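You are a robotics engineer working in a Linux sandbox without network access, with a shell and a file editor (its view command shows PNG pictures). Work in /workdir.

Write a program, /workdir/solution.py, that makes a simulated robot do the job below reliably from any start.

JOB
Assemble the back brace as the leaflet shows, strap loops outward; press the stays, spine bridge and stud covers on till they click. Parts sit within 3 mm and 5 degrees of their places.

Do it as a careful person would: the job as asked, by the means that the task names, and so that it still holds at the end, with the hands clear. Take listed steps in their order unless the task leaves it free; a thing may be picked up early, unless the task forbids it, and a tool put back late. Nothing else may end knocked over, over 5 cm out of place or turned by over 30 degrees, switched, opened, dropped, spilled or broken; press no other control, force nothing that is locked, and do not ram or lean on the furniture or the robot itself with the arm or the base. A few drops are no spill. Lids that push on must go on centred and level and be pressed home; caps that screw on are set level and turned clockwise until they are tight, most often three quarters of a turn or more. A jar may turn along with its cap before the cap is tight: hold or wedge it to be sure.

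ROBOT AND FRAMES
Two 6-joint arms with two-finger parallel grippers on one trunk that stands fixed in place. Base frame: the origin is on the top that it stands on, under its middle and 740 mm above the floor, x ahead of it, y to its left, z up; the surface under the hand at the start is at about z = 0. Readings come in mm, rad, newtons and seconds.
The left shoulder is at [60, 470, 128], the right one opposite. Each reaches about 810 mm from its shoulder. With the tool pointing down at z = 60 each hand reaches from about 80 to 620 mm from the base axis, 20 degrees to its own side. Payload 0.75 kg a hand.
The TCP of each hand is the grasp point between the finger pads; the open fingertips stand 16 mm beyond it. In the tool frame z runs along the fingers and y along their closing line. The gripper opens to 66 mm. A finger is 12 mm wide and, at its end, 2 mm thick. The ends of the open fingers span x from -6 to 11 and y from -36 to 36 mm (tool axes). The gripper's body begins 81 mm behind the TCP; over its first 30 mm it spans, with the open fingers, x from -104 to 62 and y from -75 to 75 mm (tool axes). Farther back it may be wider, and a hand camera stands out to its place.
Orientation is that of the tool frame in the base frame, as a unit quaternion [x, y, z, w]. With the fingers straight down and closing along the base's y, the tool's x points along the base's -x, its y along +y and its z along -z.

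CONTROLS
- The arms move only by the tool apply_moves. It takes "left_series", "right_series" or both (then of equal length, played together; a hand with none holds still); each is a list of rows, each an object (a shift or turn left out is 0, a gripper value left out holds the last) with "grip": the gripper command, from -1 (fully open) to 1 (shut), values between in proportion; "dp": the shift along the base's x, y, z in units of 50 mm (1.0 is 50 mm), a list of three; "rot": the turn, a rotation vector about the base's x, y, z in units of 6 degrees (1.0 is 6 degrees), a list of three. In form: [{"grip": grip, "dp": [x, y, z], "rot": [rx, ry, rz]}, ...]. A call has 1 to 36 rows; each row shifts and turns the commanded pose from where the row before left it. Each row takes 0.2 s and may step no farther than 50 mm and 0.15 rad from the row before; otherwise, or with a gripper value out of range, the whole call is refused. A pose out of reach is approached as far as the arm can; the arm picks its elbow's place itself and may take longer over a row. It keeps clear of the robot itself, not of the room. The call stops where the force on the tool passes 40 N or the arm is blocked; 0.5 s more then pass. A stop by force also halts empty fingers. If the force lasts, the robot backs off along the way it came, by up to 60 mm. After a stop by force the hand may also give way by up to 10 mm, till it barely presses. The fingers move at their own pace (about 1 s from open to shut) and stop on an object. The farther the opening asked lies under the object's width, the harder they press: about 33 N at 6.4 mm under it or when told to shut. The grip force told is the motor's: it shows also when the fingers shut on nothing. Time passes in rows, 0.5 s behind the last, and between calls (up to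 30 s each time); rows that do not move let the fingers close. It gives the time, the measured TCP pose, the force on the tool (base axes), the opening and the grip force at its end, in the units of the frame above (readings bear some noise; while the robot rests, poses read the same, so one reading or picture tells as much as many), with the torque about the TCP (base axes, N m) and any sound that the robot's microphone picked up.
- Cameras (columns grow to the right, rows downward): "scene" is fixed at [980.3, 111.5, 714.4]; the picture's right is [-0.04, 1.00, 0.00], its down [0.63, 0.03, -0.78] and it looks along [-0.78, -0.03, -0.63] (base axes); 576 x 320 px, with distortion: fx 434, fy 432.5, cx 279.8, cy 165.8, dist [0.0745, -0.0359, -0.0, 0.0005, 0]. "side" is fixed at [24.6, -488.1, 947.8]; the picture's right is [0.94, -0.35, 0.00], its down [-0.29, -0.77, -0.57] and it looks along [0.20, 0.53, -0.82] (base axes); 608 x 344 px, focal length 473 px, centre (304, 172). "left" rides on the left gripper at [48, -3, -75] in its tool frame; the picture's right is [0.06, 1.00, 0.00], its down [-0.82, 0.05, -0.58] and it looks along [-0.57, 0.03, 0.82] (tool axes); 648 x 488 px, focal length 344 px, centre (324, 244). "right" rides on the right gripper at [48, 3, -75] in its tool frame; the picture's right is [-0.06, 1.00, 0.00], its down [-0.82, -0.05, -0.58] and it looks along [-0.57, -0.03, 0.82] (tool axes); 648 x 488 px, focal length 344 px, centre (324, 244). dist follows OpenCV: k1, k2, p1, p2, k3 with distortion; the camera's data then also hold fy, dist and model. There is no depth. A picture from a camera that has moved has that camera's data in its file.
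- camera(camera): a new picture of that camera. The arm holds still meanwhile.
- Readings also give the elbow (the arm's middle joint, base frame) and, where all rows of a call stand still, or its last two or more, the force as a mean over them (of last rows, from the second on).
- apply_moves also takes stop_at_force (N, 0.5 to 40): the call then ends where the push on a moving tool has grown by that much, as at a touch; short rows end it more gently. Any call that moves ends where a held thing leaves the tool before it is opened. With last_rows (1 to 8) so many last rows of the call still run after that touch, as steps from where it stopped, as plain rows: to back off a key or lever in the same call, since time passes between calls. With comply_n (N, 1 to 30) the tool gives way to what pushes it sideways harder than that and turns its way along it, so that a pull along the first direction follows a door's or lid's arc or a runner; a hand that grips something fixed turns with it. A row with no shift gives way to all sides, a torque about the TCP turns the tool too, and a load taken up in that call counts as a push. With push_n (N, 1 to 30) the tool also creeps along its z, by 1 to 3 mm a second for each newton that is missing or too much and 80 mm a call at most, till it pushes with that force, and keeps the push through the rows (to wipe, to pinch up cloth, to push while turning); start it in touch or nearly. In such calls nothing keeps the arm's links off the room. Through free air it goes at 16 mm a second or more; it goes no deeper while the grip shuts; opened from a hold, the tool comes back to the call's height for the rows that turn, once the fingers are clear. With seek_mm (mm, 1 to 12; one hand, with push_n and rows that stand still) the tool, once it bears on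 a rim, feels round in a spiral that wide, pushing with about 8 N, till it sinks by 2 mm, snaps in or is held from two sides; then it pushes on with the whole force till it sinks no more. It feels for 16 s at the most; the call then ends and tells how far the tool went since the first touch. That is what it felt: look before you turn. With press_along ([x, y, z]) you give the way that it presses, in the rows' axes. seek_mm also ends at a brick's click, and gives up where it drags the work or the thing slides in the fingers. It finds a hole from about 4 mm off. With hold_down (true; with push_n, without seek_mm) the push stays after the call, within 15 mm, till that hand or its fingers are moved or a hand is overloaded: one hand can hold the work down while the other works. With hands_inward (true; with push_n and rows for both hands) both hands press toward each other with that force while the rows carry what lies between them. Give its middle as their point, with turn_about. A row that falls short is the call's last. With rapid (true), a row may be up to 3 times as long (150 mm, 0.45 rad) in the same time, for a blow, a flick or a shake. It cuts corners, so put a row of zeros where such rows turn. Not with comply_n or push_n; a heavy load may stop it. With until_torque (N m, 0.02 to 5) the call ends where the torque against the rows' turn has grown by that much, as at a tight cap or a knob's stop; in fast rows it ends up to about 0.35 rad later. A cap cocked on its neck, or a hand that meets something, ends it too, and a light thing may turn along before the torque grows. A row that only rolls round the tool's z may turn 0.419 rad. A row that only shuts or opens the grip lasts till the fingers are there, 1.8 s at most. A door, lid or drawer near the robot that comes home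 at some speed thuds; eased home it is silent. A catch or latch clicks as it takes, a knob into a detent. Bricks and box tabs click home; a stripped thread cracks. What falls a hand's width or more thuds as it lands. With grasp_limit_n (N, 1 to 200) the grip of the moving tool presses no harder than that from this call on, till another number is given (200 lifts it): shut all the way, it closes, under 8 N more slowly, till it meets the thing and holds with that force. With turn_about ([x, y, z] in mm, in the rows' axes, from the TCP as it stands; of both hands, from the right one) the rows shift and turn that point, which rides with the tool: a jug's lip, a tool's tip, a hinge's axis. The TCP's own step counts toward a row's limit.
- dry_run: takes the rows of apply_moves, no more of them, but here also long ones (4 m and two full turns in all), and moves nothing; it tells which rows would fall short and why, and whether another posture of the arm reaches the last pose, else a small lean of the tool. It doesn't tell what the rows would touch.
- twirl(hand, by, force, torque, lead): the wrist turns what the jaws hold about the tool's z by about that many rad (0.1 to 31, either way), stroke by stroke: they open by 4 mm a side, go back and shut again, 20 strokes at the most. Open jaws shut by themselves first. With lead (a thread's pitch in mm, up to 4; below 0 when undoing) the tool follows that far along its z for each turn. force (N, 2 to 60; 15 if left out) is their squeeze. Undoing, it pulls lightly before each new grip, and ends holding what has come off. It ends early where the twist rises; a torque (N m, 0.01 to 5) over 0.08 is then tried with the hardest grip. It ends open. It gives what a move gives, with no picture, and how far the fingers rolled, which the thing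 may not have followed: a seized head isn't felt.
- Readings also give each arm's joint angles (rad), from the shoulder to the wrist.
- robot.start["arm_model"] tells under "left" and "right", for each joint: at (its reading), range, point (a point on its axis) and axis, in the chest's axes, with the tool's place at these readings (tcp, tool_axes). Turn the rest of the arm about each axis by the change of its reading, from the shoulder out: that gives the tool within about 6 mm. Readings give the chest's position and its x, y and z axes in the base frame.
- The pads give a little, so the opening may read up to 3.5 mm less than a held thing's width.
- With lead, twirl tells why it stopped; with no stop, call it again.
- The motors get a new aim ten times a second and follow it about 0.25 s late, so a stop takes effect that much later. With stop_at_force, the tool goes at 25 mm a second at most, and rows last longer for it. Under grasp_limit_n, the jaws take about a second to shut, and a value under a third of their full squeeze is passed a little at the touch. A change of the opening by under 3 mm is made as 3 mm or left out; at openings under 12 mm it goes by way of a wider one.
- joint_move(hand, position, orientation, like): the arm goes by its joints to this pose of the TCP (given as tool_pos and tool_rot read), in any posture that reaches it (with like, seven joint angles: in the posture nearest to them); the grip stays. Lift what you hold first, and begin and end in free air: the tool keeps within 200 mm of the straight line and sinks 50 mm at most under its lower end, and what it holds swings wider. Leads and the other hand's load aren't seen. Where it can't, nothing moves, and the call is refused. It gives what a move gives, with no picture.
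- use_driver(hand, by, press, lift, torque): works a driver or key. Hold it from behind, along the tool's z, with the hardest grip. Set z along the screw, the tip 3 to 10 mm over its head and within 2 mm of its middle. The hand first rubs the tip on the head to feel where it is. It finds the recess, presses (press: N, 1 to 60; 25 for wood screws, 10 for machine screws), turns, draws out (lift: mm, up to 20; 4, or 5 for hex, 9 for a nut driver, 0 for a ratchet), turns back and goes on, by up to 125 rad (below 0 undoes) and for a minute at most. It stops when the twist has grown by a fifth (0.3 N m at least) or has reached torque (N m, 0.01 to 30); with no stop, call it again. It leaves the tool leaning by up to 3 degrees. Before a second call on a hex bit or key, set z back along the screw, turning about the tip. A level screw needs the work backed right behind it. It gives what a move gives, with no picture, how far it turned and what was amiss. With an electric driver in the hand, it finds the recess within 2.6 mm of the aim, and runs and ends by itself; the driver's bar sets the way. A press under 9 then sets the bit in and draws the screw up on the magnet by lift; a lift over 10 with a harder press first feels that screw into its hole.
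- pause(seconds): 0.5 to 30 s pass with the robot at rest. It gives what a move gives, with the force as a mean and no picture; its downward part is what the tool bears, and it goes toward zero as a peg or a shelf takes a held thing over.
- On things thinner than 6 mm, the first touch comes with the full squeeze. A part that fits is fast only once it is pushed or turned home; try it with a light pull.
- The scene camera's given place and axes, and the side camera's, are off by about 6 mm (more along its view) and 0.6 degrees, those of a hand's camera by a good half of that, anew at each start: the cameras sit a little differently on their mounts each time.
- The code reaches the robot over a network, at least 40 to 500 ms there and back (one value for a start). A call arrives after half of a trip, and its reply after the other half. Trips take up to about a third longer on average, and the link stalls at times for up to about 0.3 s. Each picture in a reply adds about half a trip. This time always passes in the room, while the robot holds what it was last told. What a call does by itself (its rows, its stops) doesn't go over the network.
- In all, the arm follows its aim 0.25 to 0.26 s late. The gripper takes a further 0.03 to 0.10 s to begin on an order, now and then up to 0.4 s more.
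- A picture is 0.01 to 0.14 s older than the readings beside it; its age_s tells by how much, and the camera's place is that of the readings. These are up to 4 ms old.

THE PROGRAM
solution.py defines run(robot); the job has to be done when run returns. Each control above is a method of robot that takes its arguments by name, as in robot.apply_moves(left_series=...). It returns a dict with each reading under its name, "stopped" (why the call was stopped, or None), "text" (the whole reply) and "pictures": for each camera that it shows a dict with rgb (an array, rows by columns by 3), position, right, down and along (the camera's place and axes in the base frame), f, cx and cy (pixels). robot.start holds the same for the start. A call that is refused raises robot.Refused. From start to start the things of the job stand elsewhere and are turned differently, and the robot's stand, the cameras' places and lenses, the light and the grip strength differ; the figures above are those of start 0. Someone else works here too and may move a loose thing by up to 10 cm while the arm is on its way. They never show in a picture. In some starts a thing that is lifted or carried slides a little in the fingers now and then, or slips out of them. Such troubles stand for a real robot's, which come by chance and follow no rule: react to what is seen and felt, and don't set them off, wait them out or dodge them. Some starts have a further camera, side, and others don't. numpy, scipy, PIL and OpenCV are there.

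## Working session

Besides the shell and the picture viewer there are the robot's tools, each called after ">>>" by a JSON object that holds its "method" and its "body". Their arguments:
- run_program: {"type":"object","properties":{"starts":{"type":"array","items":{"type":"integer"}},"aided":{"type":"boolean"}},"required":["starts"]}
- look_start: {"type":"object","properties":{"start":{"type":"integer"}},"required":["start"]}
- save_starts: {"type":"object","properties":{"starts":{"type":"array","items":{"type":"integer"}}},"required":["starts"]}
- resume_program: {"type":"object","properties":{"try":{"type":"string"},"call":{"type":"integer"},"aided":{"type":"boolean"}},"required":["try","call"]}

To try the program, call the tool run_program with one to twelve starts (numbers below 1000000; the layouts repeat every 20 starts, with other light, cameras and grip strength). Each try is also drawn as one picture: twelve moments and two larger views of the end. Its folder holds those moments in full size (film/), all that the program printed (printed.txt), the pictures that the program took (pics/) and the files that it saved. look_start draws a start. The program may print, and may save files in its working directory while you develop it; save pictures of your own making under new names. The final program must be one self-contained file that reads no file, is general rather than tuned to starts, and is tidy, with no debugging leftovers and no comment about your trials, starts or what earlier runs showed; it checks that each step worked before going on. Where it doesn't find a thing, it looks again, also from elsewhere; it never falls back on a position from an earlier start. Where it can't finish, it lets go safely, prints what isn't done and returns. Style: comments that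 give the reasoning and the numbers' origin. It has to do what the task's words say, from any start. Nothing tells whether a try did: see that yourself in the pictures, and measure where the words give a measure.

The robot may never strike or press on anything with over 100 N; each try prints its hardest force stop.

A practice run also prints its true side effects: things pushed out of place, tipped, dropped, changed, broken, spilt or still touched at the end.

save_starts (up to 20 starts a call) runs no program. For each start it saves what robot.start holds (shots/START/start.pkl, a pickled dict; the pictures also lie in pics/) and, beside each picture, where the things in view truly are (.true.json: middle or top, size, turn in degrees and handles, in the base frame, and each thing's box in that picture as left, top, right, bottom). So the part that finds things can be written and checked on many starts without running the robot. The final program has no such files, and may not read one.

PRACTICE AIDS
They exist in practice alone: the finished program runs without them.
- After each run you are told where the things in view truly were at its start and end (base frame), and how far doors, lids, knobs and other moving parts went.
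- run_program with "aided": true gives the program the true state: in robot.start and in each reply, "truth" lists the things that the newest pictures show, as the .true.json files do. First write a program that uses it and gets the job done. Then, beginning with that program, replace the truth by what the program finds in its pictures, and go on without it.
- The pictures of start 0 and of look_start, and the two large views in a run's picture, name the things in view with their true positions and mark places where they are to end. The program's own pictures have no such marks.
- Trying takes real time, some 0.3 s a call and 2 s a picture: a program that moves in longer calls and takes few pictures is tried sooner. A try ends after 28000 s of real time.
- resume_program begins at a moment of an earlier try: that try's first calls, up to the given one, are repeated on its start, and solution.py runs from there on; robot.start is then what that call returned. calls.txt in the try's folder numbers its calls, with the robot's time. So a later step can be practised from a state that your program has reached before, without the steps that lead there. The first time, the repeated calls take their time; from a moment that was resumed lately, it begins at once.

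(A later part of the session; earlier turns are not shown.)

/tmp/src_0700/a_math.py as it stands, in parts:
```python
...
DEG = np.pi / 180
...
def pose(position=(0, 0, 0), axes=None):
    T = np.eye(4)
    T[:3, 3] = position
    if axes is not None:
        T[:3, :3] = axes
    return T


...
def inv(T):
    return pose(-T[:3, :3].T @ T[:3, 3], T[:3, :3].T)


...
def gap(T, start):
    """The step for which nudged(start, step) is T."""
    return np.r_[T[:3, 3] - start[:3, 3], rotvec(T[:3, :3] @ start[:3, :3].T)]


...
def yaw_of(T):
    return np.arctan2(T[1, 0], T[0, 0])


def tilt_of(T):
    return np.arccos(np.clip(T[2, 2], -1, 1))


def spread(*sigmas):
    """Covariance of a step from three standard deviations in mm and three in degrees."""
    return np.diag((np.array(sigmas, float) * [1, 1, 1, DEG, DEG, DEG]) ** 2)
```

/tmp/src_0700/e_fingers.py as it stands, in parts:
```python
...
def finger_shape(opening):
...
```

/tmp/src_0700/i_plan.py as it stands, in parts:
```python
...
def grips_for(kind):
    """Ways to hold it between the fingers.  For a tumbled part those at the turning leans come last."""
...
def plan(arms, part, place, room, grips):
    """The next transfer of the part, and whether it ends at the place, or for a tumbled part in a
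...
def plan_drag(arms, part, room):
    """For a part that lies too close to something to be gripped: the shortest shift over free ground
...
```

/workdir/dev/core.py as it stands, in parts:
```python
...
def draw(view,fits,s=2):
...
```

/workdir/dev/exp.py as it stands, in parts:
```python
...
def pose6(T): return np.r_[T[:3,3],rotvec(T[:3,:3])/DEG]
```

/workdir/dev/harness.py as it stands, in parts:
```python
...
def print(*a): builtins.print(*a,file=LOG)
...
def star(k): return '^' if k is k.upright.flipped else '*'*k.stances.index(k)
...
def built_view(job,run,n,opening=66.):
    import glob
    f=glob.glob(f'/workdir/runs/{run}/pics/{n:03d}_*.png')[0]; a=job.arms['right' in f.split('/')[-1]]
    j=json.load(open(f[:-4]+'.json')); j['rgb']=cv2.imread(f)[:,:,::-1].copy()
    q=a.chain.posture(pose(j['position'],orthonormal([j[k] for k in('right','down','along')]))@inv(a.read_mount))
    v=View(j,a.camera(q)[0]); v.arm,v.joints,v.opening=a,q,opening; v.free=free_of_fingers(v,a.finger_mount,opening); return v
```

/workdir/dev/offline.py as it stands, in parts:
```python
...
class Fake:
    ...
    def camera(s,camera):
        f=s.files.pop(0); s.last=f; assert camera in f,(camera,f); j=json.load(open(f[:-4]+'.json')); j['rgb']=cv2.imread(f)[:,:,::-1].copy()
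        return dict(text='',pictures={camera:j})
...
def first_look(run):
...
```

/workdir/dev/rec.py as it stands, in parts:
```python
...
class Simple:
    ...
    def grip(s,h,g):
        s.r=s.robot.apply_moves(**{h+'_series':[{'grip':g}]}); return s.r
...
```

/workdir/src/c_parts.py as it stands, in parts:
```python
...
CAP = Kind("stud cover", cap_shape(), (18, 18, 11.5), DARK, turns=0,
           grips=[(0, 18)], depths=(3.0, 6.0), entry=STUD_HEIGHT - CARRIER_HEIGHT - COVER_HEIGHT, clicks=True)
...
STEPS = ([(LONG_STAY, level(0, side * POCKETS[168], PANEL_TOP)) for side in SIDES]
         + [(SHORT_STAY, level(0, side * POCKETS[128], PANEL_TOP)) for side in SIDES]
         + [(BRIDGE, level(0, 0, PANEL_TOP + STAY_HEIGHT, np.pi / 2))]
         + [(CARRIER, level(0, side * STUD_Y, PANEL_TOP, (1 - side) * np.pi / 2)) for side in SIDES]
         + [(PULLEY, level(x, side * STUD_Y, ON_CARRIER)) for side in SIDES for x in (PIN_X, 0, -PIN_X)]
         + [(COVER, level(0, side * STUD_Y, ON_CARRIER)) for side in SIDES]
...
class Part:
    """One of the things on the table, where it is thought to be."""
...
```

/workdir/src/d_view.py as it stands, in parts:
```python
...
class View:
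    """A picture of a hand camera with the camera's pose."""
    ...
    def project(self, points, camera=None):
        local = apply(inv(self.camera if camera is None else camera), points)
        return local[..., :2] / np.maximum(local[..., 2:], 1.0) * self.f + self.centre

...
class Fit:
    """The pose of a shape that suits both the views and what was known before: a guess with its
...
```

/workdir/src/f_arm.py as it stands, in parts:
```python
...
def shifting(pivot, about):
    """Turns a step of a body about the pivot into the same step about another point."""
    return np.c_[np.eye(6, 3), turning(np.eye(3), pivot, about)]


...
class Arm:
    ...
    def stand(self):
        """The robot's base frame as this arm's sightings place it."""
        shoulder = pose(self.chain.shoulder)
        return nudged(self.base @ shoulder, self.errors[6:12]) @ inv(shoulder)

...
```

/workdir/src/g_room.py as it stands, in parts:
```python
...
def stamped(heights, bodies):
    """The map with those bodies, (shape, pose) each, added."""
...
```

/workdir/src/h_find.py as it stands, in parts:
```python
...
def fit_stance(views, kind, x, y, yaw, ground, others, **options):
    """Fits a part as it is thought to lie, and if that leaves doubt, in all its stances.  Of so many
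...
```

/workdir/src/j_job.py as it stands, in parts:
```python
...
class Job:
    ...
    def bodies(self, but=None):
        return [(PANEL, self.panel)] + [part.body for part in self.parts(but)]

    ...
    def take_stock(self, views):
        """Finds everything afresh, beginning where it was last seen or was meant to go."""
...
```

View /tmp/m.png

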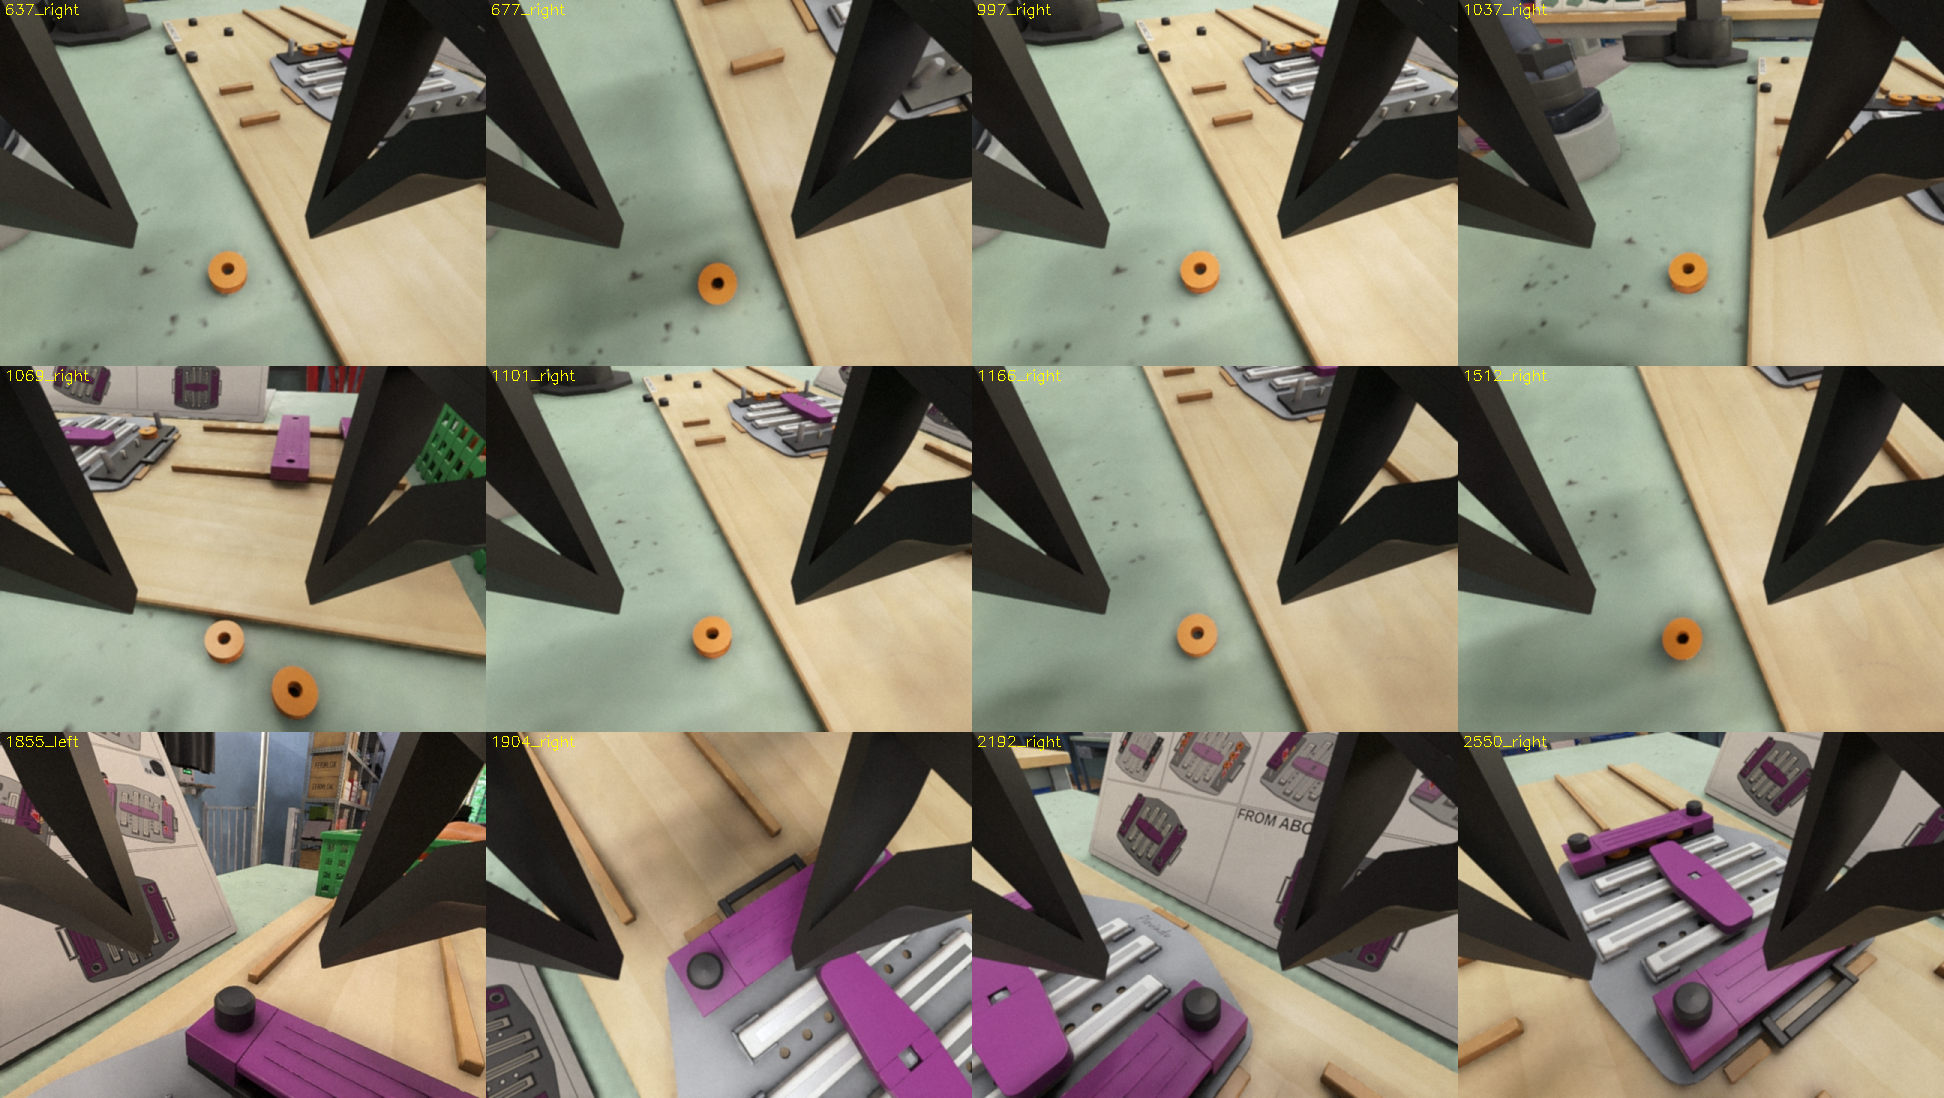

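```bash
cd /workdir && cat src/e_fingers.py; cat > /tmp/t202.py <<'E'
import sys; sys.path.insert(0,'/workdir/dev')
from offline import *
job,vs=first_look(sys.argv[1])
ims=[]
for a in job.arms:
    print(a.hand,'joints',(a.errors[:6]/DEG).round(1),'stand',a.errors[6:9].round(1),(a.errors[9:12]/DEG).round(2),'mount',a.errors[12:15].round(2),(a.errors[15:]/DEG).round(2))
    print('  stand z',a.stand()[:3,3].round(1),'finger-read',pose6(inv(a.read_mount)@a.finger_mount).round(2), 'mount pos',a.finger_mount[:3,3].round(2),a.read_mount[:3,3].round(2))
    for joints,seen,info in a.sightings:
        m=gap(seen,a.camera(joints)[0]); print('    ',m[:3].round(2),(m[3:]/DEG).round(2),round(m@info@m,1))
    pic=job.robot.start['pictures'][a.hand]; guess=inv(a.read_mount); lever=shifting(np.zeros(3),guess[:3,3]); v=View(pic,np.eye(4))
    fit=Fit([v],finger_shape(66.),guess,lever@spread(2.2,2.2,4.5,.35,.35,.35)@lever.T); print('  fit',fit.count,fit.support,fit.weakest,fit.swell)
    ims.append(draw(v,[fit],1.5))
cv2.imwrite('/tmp/m.png',np.hstack(ims))
E
python /tmp/t202.py 054_start202 2>&1 | cut -c1-220
```

```text
# ----------------------------------------------------------------------------------------------
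# The fingers in the hand camera's picture.
# ----------------------------------------------------------------------------------------------

# A finger's contour as its camera sees it: tool x, distance outside half the opening, tool z.  It
# runs down the back of the finger, across the tip and up the pad (measured by the parallax between
# several openings; the tip is 16 mm beyond the TCP, as the robot's data say).
FINGER = np.array([[19.5, 26.2, -39.6], [8.55, 1.8, 16], [8.6, 0.05, 16], [-1.2, 0, 15.8], [-18, 4.6, -29.6]])
# The round root of the finger, which fills the sides of the picture when the jaws are nearly shut.
FINGER_ROOT = np.array([[29, 8, -49.3], [29, 60, -49.3], [10, 60, -62], [10, 8, -62]])
TIP = np.array([3.7, 0, 16])  # middle between the two fingertips, in the tool frame


def finger_points(points, opening, side):
    return (points + Y * opening / 2) * [1, side, 1]


def finger_shape(opening):
    shape = Shape()
    for side in (-1, 1):
        line = finger_points(FINGER, opening, side)
        for a, b, outward in zip(line, line[1:], (X, X, -side * Y, -side * Y)):
            shape.edge(a, b, -Z, Z, outward, DARK)
    return shape.finish()


def free_of_fingers(view, mount, opening):
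    """The pixels that the fingers leave free; mount is the camera's pose in the tool frame."""
    covered = np.zeros(view.free.shape, np.uint8)
    for side in (-1, 1):
        line = view.project(finger_points(FINGER, opening, side), mount)
        back, pad = (line[i] + 1500 * unit(line[i] - line[j]) for i, j in ((0, 1), (4, 3)))
        root = view.project(finger_points(FINGER_ROOT, opening, side), mount)
        for outline in (np.vstack([back, line, pad, [pad + [side * 2000, 0]]]), root):
            cv2.fillPoly(covered, [np.rint(outline).astype(np.int32)], 1)
    return cv2.dilate(covered, np.ones((7, 7), np.uint8)) == 0

left joints [-0.  -0.2  0.2  3.2 -1.8 -1.1] stand [ 3.8 20.2  0.2] [-0.28  0.15  1.15] mount [ 0.35 -0.02  0.62] [ 0.13 -0.31 -0.  ]
  stand z [-377.2  -54.     2.6] finger-read [-3.05 -1.57 -1.35  0.06  0.12 -0.44] mount pos [ 49.9   -6.21 -74.5 ] [ 48.02  -3.04 -74.3 ]
     [-0.72  0.06 -0.4 ] [-0.06 -0.12 -0.01] 2.0
     [ 0.06  0.04 -0.1 ] [ 0.04 -0.01  0.  ] 0.6
     [ 0.15 -0.01  0.17] [-0.    0.   -0.01] 0.6
     [-0.13 -0.18  0.09] [ 0.02  0.   -0.01] 1.0
     [ 0.08 -0.17 -0.06] [-0.06  0.01 -0.01] 1.9
     [0.18 0.12 0.14] [0.01 0.05 0.03] 1.5
     [-0.04 -0.01  0.01] [ 0.03 -0.02 -0.  ] 0.3
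     [ 0.   -0.08 -0.12] [-0.01  0.01  0.02] 0.4
     [-0.05 -0.03  0.09] [-0.01  0.02  0.01] 0.1
     [-0.06  0.32  0.07] [-0.    0.    0.01] 0.9
     [ 0.    0.32 -0.11] [ 0.    0.03 -0.01] 0.9
     [-0.05  0.29 -0.17] [ 0.02  0.03 -0.01] 0.9
  fit 142 1.0 0.999999999999998 -0.002598320288789127
right joints [-0.   1.7 -1.2 -6.1 -0.4 -2.8] stand [-52.7  30.9   7.5] [ 0.22 -0.36 -1.93] mount [ 2.72 -1.82 -3.49] [-0.37  0.1   0.32]
  stand z [-400.7  -58.1    8.8] finger-read [-3.19  0.21 10.05  0.06 -1.07  0.42] mount pos [ 42.96  -0.45 -66.39] [ 48.72   3.09 -74.48]
     [ 0.89 -1.36 -0.66] [ 0.32  0.18 -0.11] 17.8
     [-0.32 -0.19  0.09] [ 0.03 -0.05 -0.05] 4.6
     [ 1.22  0.21 -1.23] [-0.08  0.25  0.22] 37.6
     [ 0.48 -0.21  0.44] [-0.07 -0.    0.13] 7.2
     [ 0.8   0.12 -0.13] [-0.    0.02  0.  ] 6.4
     [-1.3   0.5   0.05] [ 0.05 -0.06  0.02] 38.7
     [1.17 0.02 0.02] [ 0.01  0.04 -0.26] 36.4
     [ 0.16 -0.05 -0.16] [-0.06  0.02 -0.06] 2.7
     [0.37 0.14 0.13] [-0.05  0.09  0.01] 0.7
     [0.2  0.22 0.1 ] [-0.03  0.09  0.07] 2.3
     [-0.01  0.51  0.37] [-0.01  0.06  0.06] 2.7
     [-0.11  0.71  0.38] [0.01 0.01 0.04] 2.1
  fit 130 0.8307692307692308 0.5033111081264928 -0.0010719255721831173
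```

View /tmp/m.png

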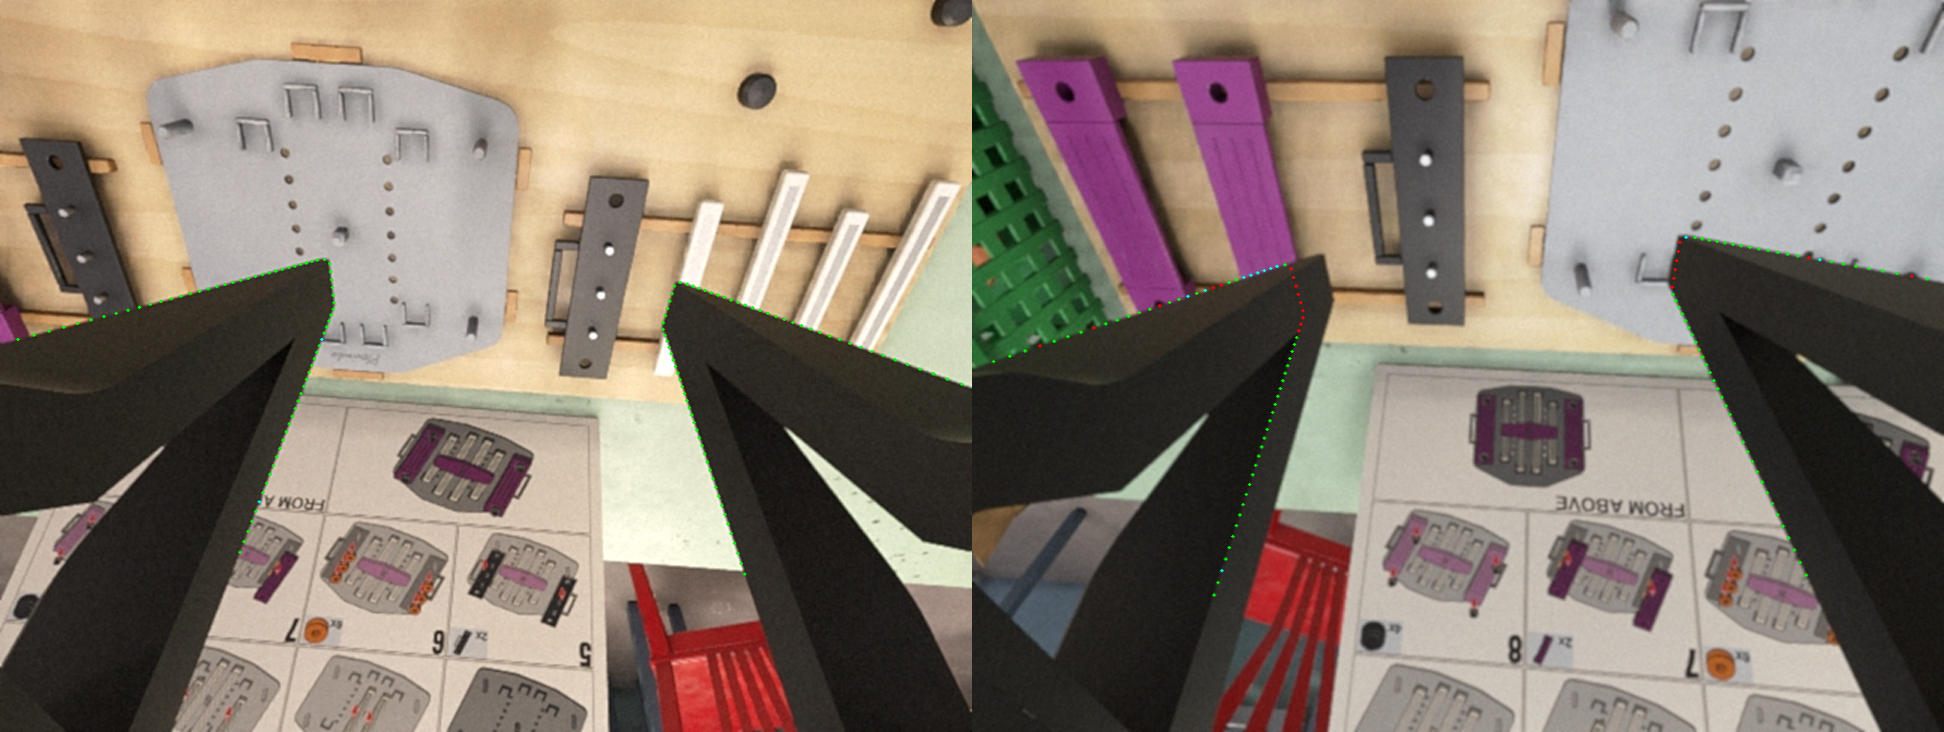

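```bash
cd /workdir && sed -n '93,400p' src/h_find.py
```

```text
def tinted(logs, tint):
    """Measures in which each colour stands out from board, table and panel.  They are differences
    of logarithms, so that the light's strength and cast only add a constant."""
    red, green, blue = np.moveaxis(logs, -1, 0)
    return {PURPLE: (red + blue) / 2 - green, ORANGE: red - blue, WHITE: 2 * logs.min(-1) - logs.max(-1),
            DARK: -logs.max(-1) - np.maximum(red - green, 0)}[tint]


def coloured(views, part, clear):
    """Whether the part's top has its colour, since mere edges may be those of what lies under its
    place.  Stays, pulleys and caps stand out from a picture's median by over 0.4, the broad parts,
    which glare, by over 0.3, and a stay in the arm's shadow by less still.  The board's label has
    0.2 at most, and roughly a stay's outline, but never gives a clear fit."""
    ring = apply(part.pose, np.c_[circle(0.36) * part.kind.size[:2], np.full(24, part.kind.size[2])])
    values = []
    for view in views:
        pixels = view.project(ring)
        usual = np.median(tinted(np.log(view.smooth[::8, ::8] + 8), part.kind.tint)[view.free[::8, ::8]])
        values += list(tinted(np.log(view.colours(pixels) + 8), part.kind.tint)[view.shows(pixels)] - usual)
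    return bool(values) and np.median(values) > (0.2 if clear or part.kind.size[1] > 30 else 0.3)


def find_basket(views):
    """A box round the green basket's rim, or an empty shape.  Its far end is seldom in the views, so
    it is taken to reach 50 mm farther than it is seen."""
    basket = Shape()
    points, logs, _ = seen_from_above(views, BASKET_HEIGHT)
    green = (tinted(logs, PURPLE) < -0.45).astype(np.uint8)  # the basket has about -0.9, the table -0.15
    green = cv2.morphologyEx(green, cv2.MORPH_OPEN, np.ones((2, 2), np.uint8))
    count, labels, stats, _ = cv2.connectedComponentsWithStats(cv2.dilate(green, np.ones((9, 9), np.uint8)))
    if count > 1 and stats[1:, cv2.CC_STAT_AREA].max() >= 1000:
        inside = points[(labels == 1 + stats[1:, cv2.CC_STAT_AREA].argmax()) & (green > 0), :2]
        (x0, y0), (x1, y1) = inside.min(0) - CELL / 2, inside.max(0) + CELL / 2
        basket.prism(rectangle(x0, x1 + 50, y0, y1), 0, BASKET_HEIGHT, None)
    return basket


def past(view, basket):
    """The view without what the basket hides at 25 mm, the top of a cover on the board."""
    pixels = np.stack(np.meshgrid(*map(np.arange, view.size)), -1).reshape(-1, 2)
    behind = hidden(view.on_plane(pixels, 25), view.camera[:3, 3], basket, np.eye(4))
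    view = copy.copy(view)
    view.free = view.free & ~behind.reshape(view.free.shape)
    return view


def likeness(values, kind):
    """For each cell, how well the part's outline parts its colour from that around it (the
    difference of the means over the scatter), at the best yaw; and that yaw."""
    length, width, _ = kind.size
    values = cv2.medianBlur(values - np.median(values), 5)  # wipes out pins, holes, rails and thin shadows
    reach = int(np.hypot(length, width) / 2 / CELL) + 6
    x, y = np.mgrid[-reach:reach + 1, -reach:reach + 1] * CELL
    best, yaws = np.zeros_like(values), np.zeros_like(values)
    for yaw in np.arange(0, np.pi, 5 * DEG) if kind.turns else [0]:
        along, across = x * np.cos(yaw) + y * np.sin(yaw), y * np.cos(yaw) - x * np.sin(yaw)
        out = np.maximum(np.abs(along) - length / 2, np.abs(across) - width / 2)  # mm outside its outline
        if not kind.turns:
            out = np.hypot(x, y) - width / 2
        moments = []
        for zone in (out < -2, (out > 4) & (out < 9)):
            mean, square = (cv2.filter2D(v, -1, zone.astype(np.float32) / zone.sum()) for v in (values, values ** 2))
            moments += [mean, np.maximum(square - mean ** 2, 0)]
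        score = (moments[0] - moments[2]) / np.sqrt(moments[1] + moments[3] + 0.01)
        yaws[score > best] = yaw
        best = np.maximum(best, score)
    return best, yaws


def doubt(T, sigmas, pivot=None):
    """Covariance of the pose T from standard deviations along and about its own axes."""
    lever = shifting(T[:3, 3] if pivot is None else pivot, T[:3, 3]) @ np.kron(np.eye(2), T[:3, :3])
    return lever @ spread(*sigmas) @ lever.T


def fit_lying(views, kind, x, y, yaw, ground, others, shift=3.0, turn=3.0, before=None):
    """Fits a part that lies at about that place.  What it rests on gives its height and tilt better
    than a picture can; next to an edge there are several ways for it to lie, and each is tried, as
    is the pose that it had before.  A tilted pose is freer to fit by chance and has to fit better."""
    def among(T, poses):
        return any(np.abs(gap(T, other) / ALIKE).max() < 1 for other in poses)

    before, guesses, fits = [] if before is None else [before], [], []
    rests = [pose((-dx, -dy, 0)) @ resting(kind, x + dx, y + dy, yaw, ground)
             for dx, dy in ((0, 0), (4, 0), (-4, 0), (0, 4), (0, -4))]
    for T in rests + before:
        if not among(T, guesses):
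            guesses.append(T)
            free = 1 if tilt_of(T) < 0.01 else 3 if tilt_of(T) < 0.2 else 20
            sigmas = shift, shift, 0.5 * free ** 0.5, 0.4 * free, 0.4 * free, turn
            fit = Fit(views, kind.shape, T, doubt(T, sigmas), others)
            fits.append((fit.support - 0.03 * np.log(free) + 0.1 * among(T, before), fit))
    return max(fits, key=lambda entry: entry[0])[1]


def fit_stance(views, kind, x, y, yaw, ground, others, **options):
    """Fits a part as it is thought to lie, and if that leaves doubt, in all its stances.  Of so many
    fits one may do well by chance, so it has to do clearly better.  Returns its kind and the fit."""
    flips = (0,) if "before" in options else kind.flips
    best = max((fit_lying(views, kind, x, y, yaw + flip, ground, others, **options) for flip in flips),
               key=lambda fit: fit.balance)
    fits = [((best.balance + 0.1 * best.count) * best.quality * kind.odds, kind, best)]
    for stance in kind.stances:
        if kind.upright.turns:
            angles = [yaw + flip for flip in stance.flips if stance.shape is not kind.shape]
        elif best.support > 0.9:
            angles = []
        else:  # a round part that has tipped over may point anywhere
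            angles = np.arange(0, 360 / stance.turns, 30) * DEG if stance.turns else [0]
        for angle in angles:
            fit = fit_lying(views, stance, x, y, angle, ground, others, turn=3.0 if kind.upright.turns else 10.0)
            if fit.good and fit.support > 0.65:
                fits.append((fit.merit * stance.odds, stance, fit))
    return max(fits, key=lambda entry: entry[0])[1:]


def nearest(views, point):
    """Four views give a part from enough sides, and the farther ones add little.  One that does not
    show its middle counts as a step of the sweep farther off."""
    def distance(view):
        return np.linalg.norm(view.camera[:3, 3] - point) + 110 * (not view.shows(view.project(point)))

    return sorted(views, key=distance)[:4]


def around(parts, point):
    """The bodies that could hide something at that point."""
    return [(PANEL, np.eye(4))] + [part.body for part in parts if np.linalg.norm(part.pose[:3, 3] - point) < 150]


def covered(points, part):
    """Which points lie over or under the part, give or take 4 mm."""
    return (np.abs(apply(inv(part.pose), points)[..., :2]) < np.array(part.kind.size[:2]) / 2 + 4).all(-1)


def mistaken(part, known, clear):
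    """Whether what was taken for a part is only one of the known ones, seen again.  That it lies on
    top of one of its colour is believed only of a clear fit."""
    return any(other.kind.tint == part.kind.tint and covered(part.pose[:3, 3], other)
               and part.pose[2, 3] < other.top + (-3 if clear else 1)
               and (not part.kind.upright.turns or abs(part.pose[:3, 0] @ other.pose[:3, 1]) < 0.25) for other in known)


def seek_strip(view, part, T):
    """Notes it if a stay at pose T shows its metal strip, which is 7 mm wide.  Under the hand, which
    it mirrors, the strip differs from its borders by over 20 grey levels; shading makes about 10."""
    if part.plain and not part.kind.turned:
        half = part.kind.size[0] / 2 - 10
        x, y = np.meshgrid(np.arange(-half, half), [-4.4, -2.4, 4.4, 2.4])
        pixels = view.project(apply(T, np.stack([x, y, np.full_like(x, STAY_HEIGHT)], -1)))
        colours = view.colours(pixels) * view.shows(pixels).all(0)[:, None]
        left, right = (cv2.blur(colours[i + 1] - colours[i], (1, 9)) for i in (0, 2))
        part.plain = (left * right).max() < 15 ** 2


def fit_propped(views, kind, T, eye, others):
    """Fits a part that was seen from the eye to lie as at T, but may be propped up on anything: that
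    shifts its ends along the lines of sight."""
    ray = unit(T[:3, 3] - eye)
    side = unit(np.cross(ray, T[:3, 0]))
    sightline = pose(T[:3, 3], np.c_[np.cross(side, ray), side, ray])
    fit = Fit(views, kind.shape, T, doubt(sightline, (3, 3, 10, 12, 10, 3)), others)
    return Fit(views, kind.shape, fit.pose, doubt(fit.pose, (2, 2, 2, 5, 3, 2)), others)


class Search:
    """Finds a loose part for each of the wanted kinds, besides the known parts.  Suspects are the
    spots at which a part was thought to be but could not be taken."""

    HEIGHT = 15.0  # about the middle of the heights at which parts lie

    def __init__(self, views, wanted, known, suspects):
        self.views, self.wanted, self.known, self.suspects = views, list(wanted), known, suspects
        self.found, self.doubtful = [], []

    def admits(self, kind, fit):
        part = Part(kind, fit.pose)
        return (kind.upright in self.wanted and not mistaken(part, self.known + self.found, fit.quality > 0.7)
                and coloured(nearest(self.views, part.pose[:3, 3]), part, fit.quality > 0.9 and fit.balance > 150))

    def take(self, kind, fit):
        self.found.append(Part(kind, fit.pose))
        self.wanted.remove(kind.upright)

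    def offer(self, kind, fit, likely=True):
        """Takes a clear fit at once.  The others have to wait till nothing better has turned up."""
        if fit.good and self.admits(kind, fit):
            letdowns = sum(np.linalg.norm(spot - fit.pose[:3, 3]) < 12 for spot in self.suspects)
            # A stay of the wrong length that is flush with one end reaches a quality of 0.75.
            if (likely or fit.balance > 200) and fit.quality > (0.8 if kind.tint == WHITE else 0.6) and not letdowns:
                self.take(kind, fit)
            else:
                self.doubtful.append((fit.merit / 2 ** letdowns, kind, fit))

    def examine(self, kind, point, yaw, view, ground):
        """The kind and fit that best suit what the view shows at that point."""
        views, others = nearest(self.views, point), around(self.known + self.found, point)
        middle = resting(kind, *point[:2], yaw, ground)[2, 3] + kind.size[2] / 2
        x, y, _ = view.on_plane(view.project(point), middle)
        options = [fit_stance(views, kind, x, y, yaw, ground, others)]
        if options[0][1].quality < 0.75:
            for flip in kind.flips:
                T = level(x, y, middle - kind.size[2] / 2, yaw + flip)
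                fit = fit_propped(views, kind, T, view.camera[:3, 3], others)
                if fit.quality > max(options[0][1].quality + 0.1, 0.5):
                    options.append((kind, fit))
        kind, fit = max(options, key=lambda option: option[1].balance)
        fits = [fit]
        # Where a long part lies along another of its colour, only the edges tell where it ends.
        if kind.upright.turns and fit.support > 0.6 and fit.quality < 0.75:
            for T in (fit.pose @ pose(X * shift) for shift in (-36, -18, 18, 36)):
                fits.append(Fit(views, kind.shape, T, doubt(T, (6, 2, 2, 5, 3, 2)), others))
        return kind, max(fits, key=lambda fit: fit.merit)

    def comb(self, ground, barred):
        """Goes through the places whose colours look like a part that is still wanted, the likeliest
        first.  Parts that lie level in the open score over 1.6, propped ones down to half of that."""
        points, logs, source = seen_from_above(self.views, self.HEIGHT)
        scores, yaws = {}, {}
        for kind in set(self.wanted):
            scores[kind], yaws[kind] = likeness(tinted(logs, kind.tint), kind)
            scores[kind][(source < 0) | barred[cells(points)] | (np.abs(points[..., 1]) > 560)] = 0
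        struck = []
        for _ in range(70):
            for part in self.known + self.found:  # another may lie on it, but that is looked into last
                if part not in struck:
                    struck.append(part)
                    on_top = covered(points, part) & (ground[cells(points)] < part.top + 1)
                    for kind, score in scores.items():
                        score[on_top & (kind.tint == part.kind.tint)] *= 0.45
            first = max(self.wanted, key=lambda kind: scores[kind].max(), default=None)
            if first is None or scores[first].max() < 0.5:
                break
            distance = np.linalg.norm(points - points.reshape(-1, 3)[scores[first].argmax()], axis=-1)
            options = []
            # A short part also suits one end of a longer one of its colour, so they are fitted side by side.
            for kind in {kind for kind in self.wanted if kind.tint == first.tint and kind.size[0] >= first.size[0]}:
                near = scores[kind] * (distance <= min((kind.size[0] - first.size[0]) / 2, 25))
                cell = np.unravel_index(near.argmax(), near.shape)
                if near[cell] > 0.5:
                    options.append(self.examine(kind, points[cell], yaws[kind][cell], self.views[source[cell]], ground))
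                    self_debug(options[-1][0], points[cell], near[cell], options[-1][1], self)  #DEBUG
            best = max(options, key=lambda option: (option[1].good, option[1].merit))
            self.offer(*best, likely=scores[first].max() > 1.6)
            scores[first][distance < 6 + first.size[0] / 6] = 0
        for _, kind, fit in sorted(self.doubtful, key=lambda entry: -entry[0]):
            if self.admits(kind, fit):
                self.take(kind, fit)


def self_debug(*a): pass  #DEBUG
```

```bash
cd /workdir && cat > /tmp/t205b.py <<'E'
import sys; sys.path.insert(0,'/workdir/dev')
from offline import *
run='054_start205'
job,vs=first_look(run); job.take_stock(vs)
job.fitted={n:Part(k,T) for n,(k,T) in enumerate(STEPS[:18])}
for p in job.fitted.values(): p.plain=False
job.loose=[min((p for p in job.loose if p.kind.upright is CAP),key=lambda p:p.pose[1,3])]
core.self_debug=lambda k,p,s,f,S: f.good and print('      cand',k.name+star(k),p[:2],round(float(s),2),f.count,round(f.support,2),round(f.weakest,2),round(f.balance),f.pose[:3,3].round(1),round(tilt_of(f.pose)/DEG))
ns=sorted(int(f.split('/')[-1].split('_')[0]) for f in glob.glob(f'/workdir/runs/{run}/pics/*.png'))
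def survey(a,b,suspect):
    if suspect: job.suspects.append(job.loose[0].pose[:3,3])
    views=[built_view(job,run,n) for n in ns if a<=n<=b]; print('survey',a,len(views))
    job.take_stock(views); p=job.loose[0]; print('   ',p.pose[:3,3].round(1),round(yaw_of(p.pose)/DEG),round(tilt_of(p.pose)/DEG,1))
    for daring in(False,True):
        room=job.room(p,daring); t,final=plan(job.arms,p,STEPS[18][1],room,grips_for(p.kind)); print('   plan',daring,t and (t.arm.hand,t.grip.label,round(t.cost,1),final),'drag',t is None and bool(plan_drag(job.arms,p,room)))
def close(n):
    p=job.loose[0]; view=built_view(job,run,n); others=job.bodies(p); ground=stamped(job.ground,others[1:]); ims=[]
    for reach in(.8,2.5,7):
        k,f=fit_stance([view],p.kind,*p.pose[:2,3],yaw_of(p.pose),ground,others,shift=reach,turn=min(reach*.75,4),before=p.pose)
        print('   close',n,reach,star(k),f.count,round(f.support,2),round(f.weakest,2),f.pose[:3,3].round(1),round(tilt_of(f.pose)/DEG))
        x,y=(view.project(p.pose[:3,3])*4).astype(int); ims.append(cv2.getRectSubPix(draw(view,[f],4),(400,400),(float(x),float(y))))
    return np.hstack(ims),k,f
keep_=job.loose; job.loose=[Part(CAP,keep_[0].pose)]
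survey(663,683,False)
job.loose=[min((p for p in job.loose),key=lambda p:p.pose[1,3])]
survey(965,984,True); a,k,f=close(989); job.loose[0].kind,job.loose[0].pose=k,f.pose
survey(996,1015,False); survey(1022,1042,True); b,k,f=close(1046); survey(1052,1072,True); survey(1083,1102,False)
cv2.imwrite('/tmp/m.png',np.vstack([a,b]))
E
python /tmp/t205b.py 2>&1 | cut -c1-200
```

```text
   stock 19 of 19 [('pley', -226, -280, 0, 0), ('pley', -288, -61, 0, 0), ('pley', -302, 17, 0, 0), ('sdge', -155, 0, 16, 0), ('sver', -124, 301, 9, 0), ('pley', -180, -199, 9, 0), ('sver', -173, 331,
survey 663 10
      cand pulley cover [  72. -248.] 3.45 486 0.95 0.84 401 [  69.3 -249.2    8.2] 0
      cand pulley cover [ -26. -324.] 3.41 400 0.92 0.71 327 [ -27.1 -325.4    8.7] 0
   stock 3 of 3 [('pver', 69, -249, 8, 0), ('pver', -27, -325, 9, 0)]
    [-204.5  198.5   -0.2] 1 0.0
   plan False ('left', (0, 6.0, 0, 10), np.float64(6.9), True) drag False
   plan True ('left', (0, 3.0, 0, 0), np.float64(4.9), True) drag False
survey 965 10
      cand stud cover [-200.  202.] 4.41 79 0.78 0.75 34 [-204.5  198.2   -0.1] 0
      cand pulley cover [ 4. 90.] 1.15 197 0.98 0.94 169 [ 1.  89.8 17.6] 0
   stock 2 of 3 [('pver', 1, 90, 18, 1)]
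    [ 0.9 90.  17.8] 0 0.7
   plan False ('left', (0, 5.0, 0, 10), np.float64(3.5), True) drag False
   plan True ('left', (0, 5.0, 0, 10), np.float64(3.5), True) drag False
   close 989 0.8  0 0.0 0.0 [ 0.9 90.  17.8] 1
   close 989 2.5  0 0.0 0.0 [ 0.9 90.  17.8] 1
   close 989 7  0 0.0 0.0 [ 0.9 90.  17.8] 1
survey 996 10
      cand pulley cover [ 4. 90.] 1.2 164 0.98 0.97 152 [ 0.3 89.7 17.8] 1
   stock 2 of 3 [('pver', 1, 90, 18, 1)]
    [ 0.7 89.8 17.7] 0 0.6
   plan False ('left', (0, 5.0, 0, 10), np.float64(3.5), True) drag False
   plan True ('left', (0, 5.0, 0, 10), np.float64(3.5), True) drag False
survey 1022 10
      cand pulley cover [ 4. 88.] 2.49 358 0.97 0.84 300 [ 1.  89.7 17.5] 1
      cand pulley cover [  4. -92.] 2.05 395 0.97 0.87 327 [  0.5 -90.   17.7] 1
   stock 3 of 3 [('pver', 1, -90, 18, 1), ('pver', 1, 90, 18, 1)]
    [-204.7  198.6   -0.1] 0 0.0
   plan False ('left', (0, 6.0, 0, 0), np.float64(6.9), True) drag False
   plan True ('left', (0, 3.0, 0, 0), np.float64(4.9), True) drag False
   close 1046 0.8  58 0.67 0.35 [-205.1  197.9   -0.4] 0
   close 1046 2.5  59 0.66 0.33 [-205.3  197.8   -0.3] 0
   close 1046 7  59 0.66 0.34 [-205.3  197.8   -0.2] 0
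survey 1052 10
      cand stud cover* [-202.  202.] 4.84 45 0.98 1.0 36 [-197.3  200.4    0.2] 53
      cand pulley cover [ 4. 90.] 2.77 447 0.96 0.89 351 [ 1.  90.  17.5] 1
      cand stud cover* [-22.  -4.] 2.27 29 0.66 0.53 6 [-20.7   5.8  10.8] 49
      cand stud cover* [-20. -36.] 2.13 63 0.65 0.46 10 [-24.8 -24.5  11.1] 42
      cand stud cover* [ 76. -60.] 1.86 21 0.71 0.59 8 [ 67.9 -70.7  14.6] 23
      cand stud cover** [  20. -116.] 1.71 65 0.88 0.75 34 [  19.1 -122.5    6.6] 42
      cand pulley cover [36. 90.] 1.19 448 0.96 0.89 354 [ 1.  90.  17.5] 1
      cand pulley cover [  4. -94.] 1.01 225 0.98 0.92 198 [  0.1 -90.   17.5] 0
   stock 3 of 3 [('pver', 0, -90, 18, 0), ('pver', 1, 90, 18, 1)]
    [  0.2 -90.   17.6] 0 0.5
   plan False ('left', (-25, 5.0, 0, 10), np.float64(3.9), True) drag False
   plan True ('left', (-25, 5.0, 0, 10), np.float64(3.9), True) drag False
survey 1083 10
      cand stud cover* [-202.  202.] 4.17 52 0.98 1.0 47 [-197.   200.8    0.5] 54
      cand pulley cover [ 4. 88.] 2.47 347 0.95 0.74 276 [ 1.  90.1 18. ] 1
      cand stud cover [ 70. -74.] 2.46 64 0.73 0.42 17 [ 57.4 -91.9  38.5] 50
      cand stud cover* [-22.  -4.] 2.34 33 0.67 0.54 7 [-21.4   5.7  10.3] 44
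      cand stud cover [-18. -36.] 2.24 103 0.52 0.45 -14 [-22.2 -29.2  14.6] 48
      cand stud cover [30. 28.] 1.73 53 0.55 0.27 -2 [23.5 29.3 14.4] 35
      cand stud cover* [ 22. -76.] 1.55 27 0.7 0.52 7 [ 15.5 -59.   18.6] 74
      cand stud cover** [78. 84.] 1.54 60 0.67 0.28 16 [64.2 84.2 23.8] 57
      cand stud cover [ 38. -36.] 1.49 112 0.61 0.46 21 [ 37.8 -34.2  14.8] 40
      cand stud cover [ 50. -36.] 1.44 100 0.67 0.46 19 [ 54.6 -32.5  12.2] 14
      cand stud cover* [-342.  -58.] 1.36 23 0.7 0.74 8 [-352.8  -58.8   -0. ] 0
      cand stud cover [-54.  84.] 1.3 142 0.59 0.44 0 [-61.   93.2  43.2] 0
      cand stud cover [-54. -36.] 1.28 106 0.54 0.36 3 [-54.8 -30.5  13.6] 33
      cand stud cover [ 12. -76.] 1.26 82 0.56 0.29 3 [ -0.3 -62.   24. ] 48
      cand pulley* [ 66. 372.] 1.19 66 0.74 0.36 23 [ 64.3 370.   13. ] 38
      cand stud cover [  26. -112.] 1.19 60 0.65 0.44 13 [  22.8 -114.8   11. ] 36
      cand stud cover [ 28. -36.] 1.18 72 0.65 0.54 10 [ 23.2 -34.1  15. ] 35
      cand stud cover* [-78. -82.] 1.16 37 0.76 0.72 9 [-67.6 -76.8  13.1] 0
   stock 3 of 3 [('pver', 1, -90, 18, 0), ('pver', 1, 90, 18, 1)]
    [  0.6 -89.7  17.7] 0 0.3
   plan False ('left', (-25, 5.0, 0, 10), np.float64(3.9), True) drag False
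   plan True ('left', (-25, 5.0, 0, 10), np.float64(3.9), True) drag False
```

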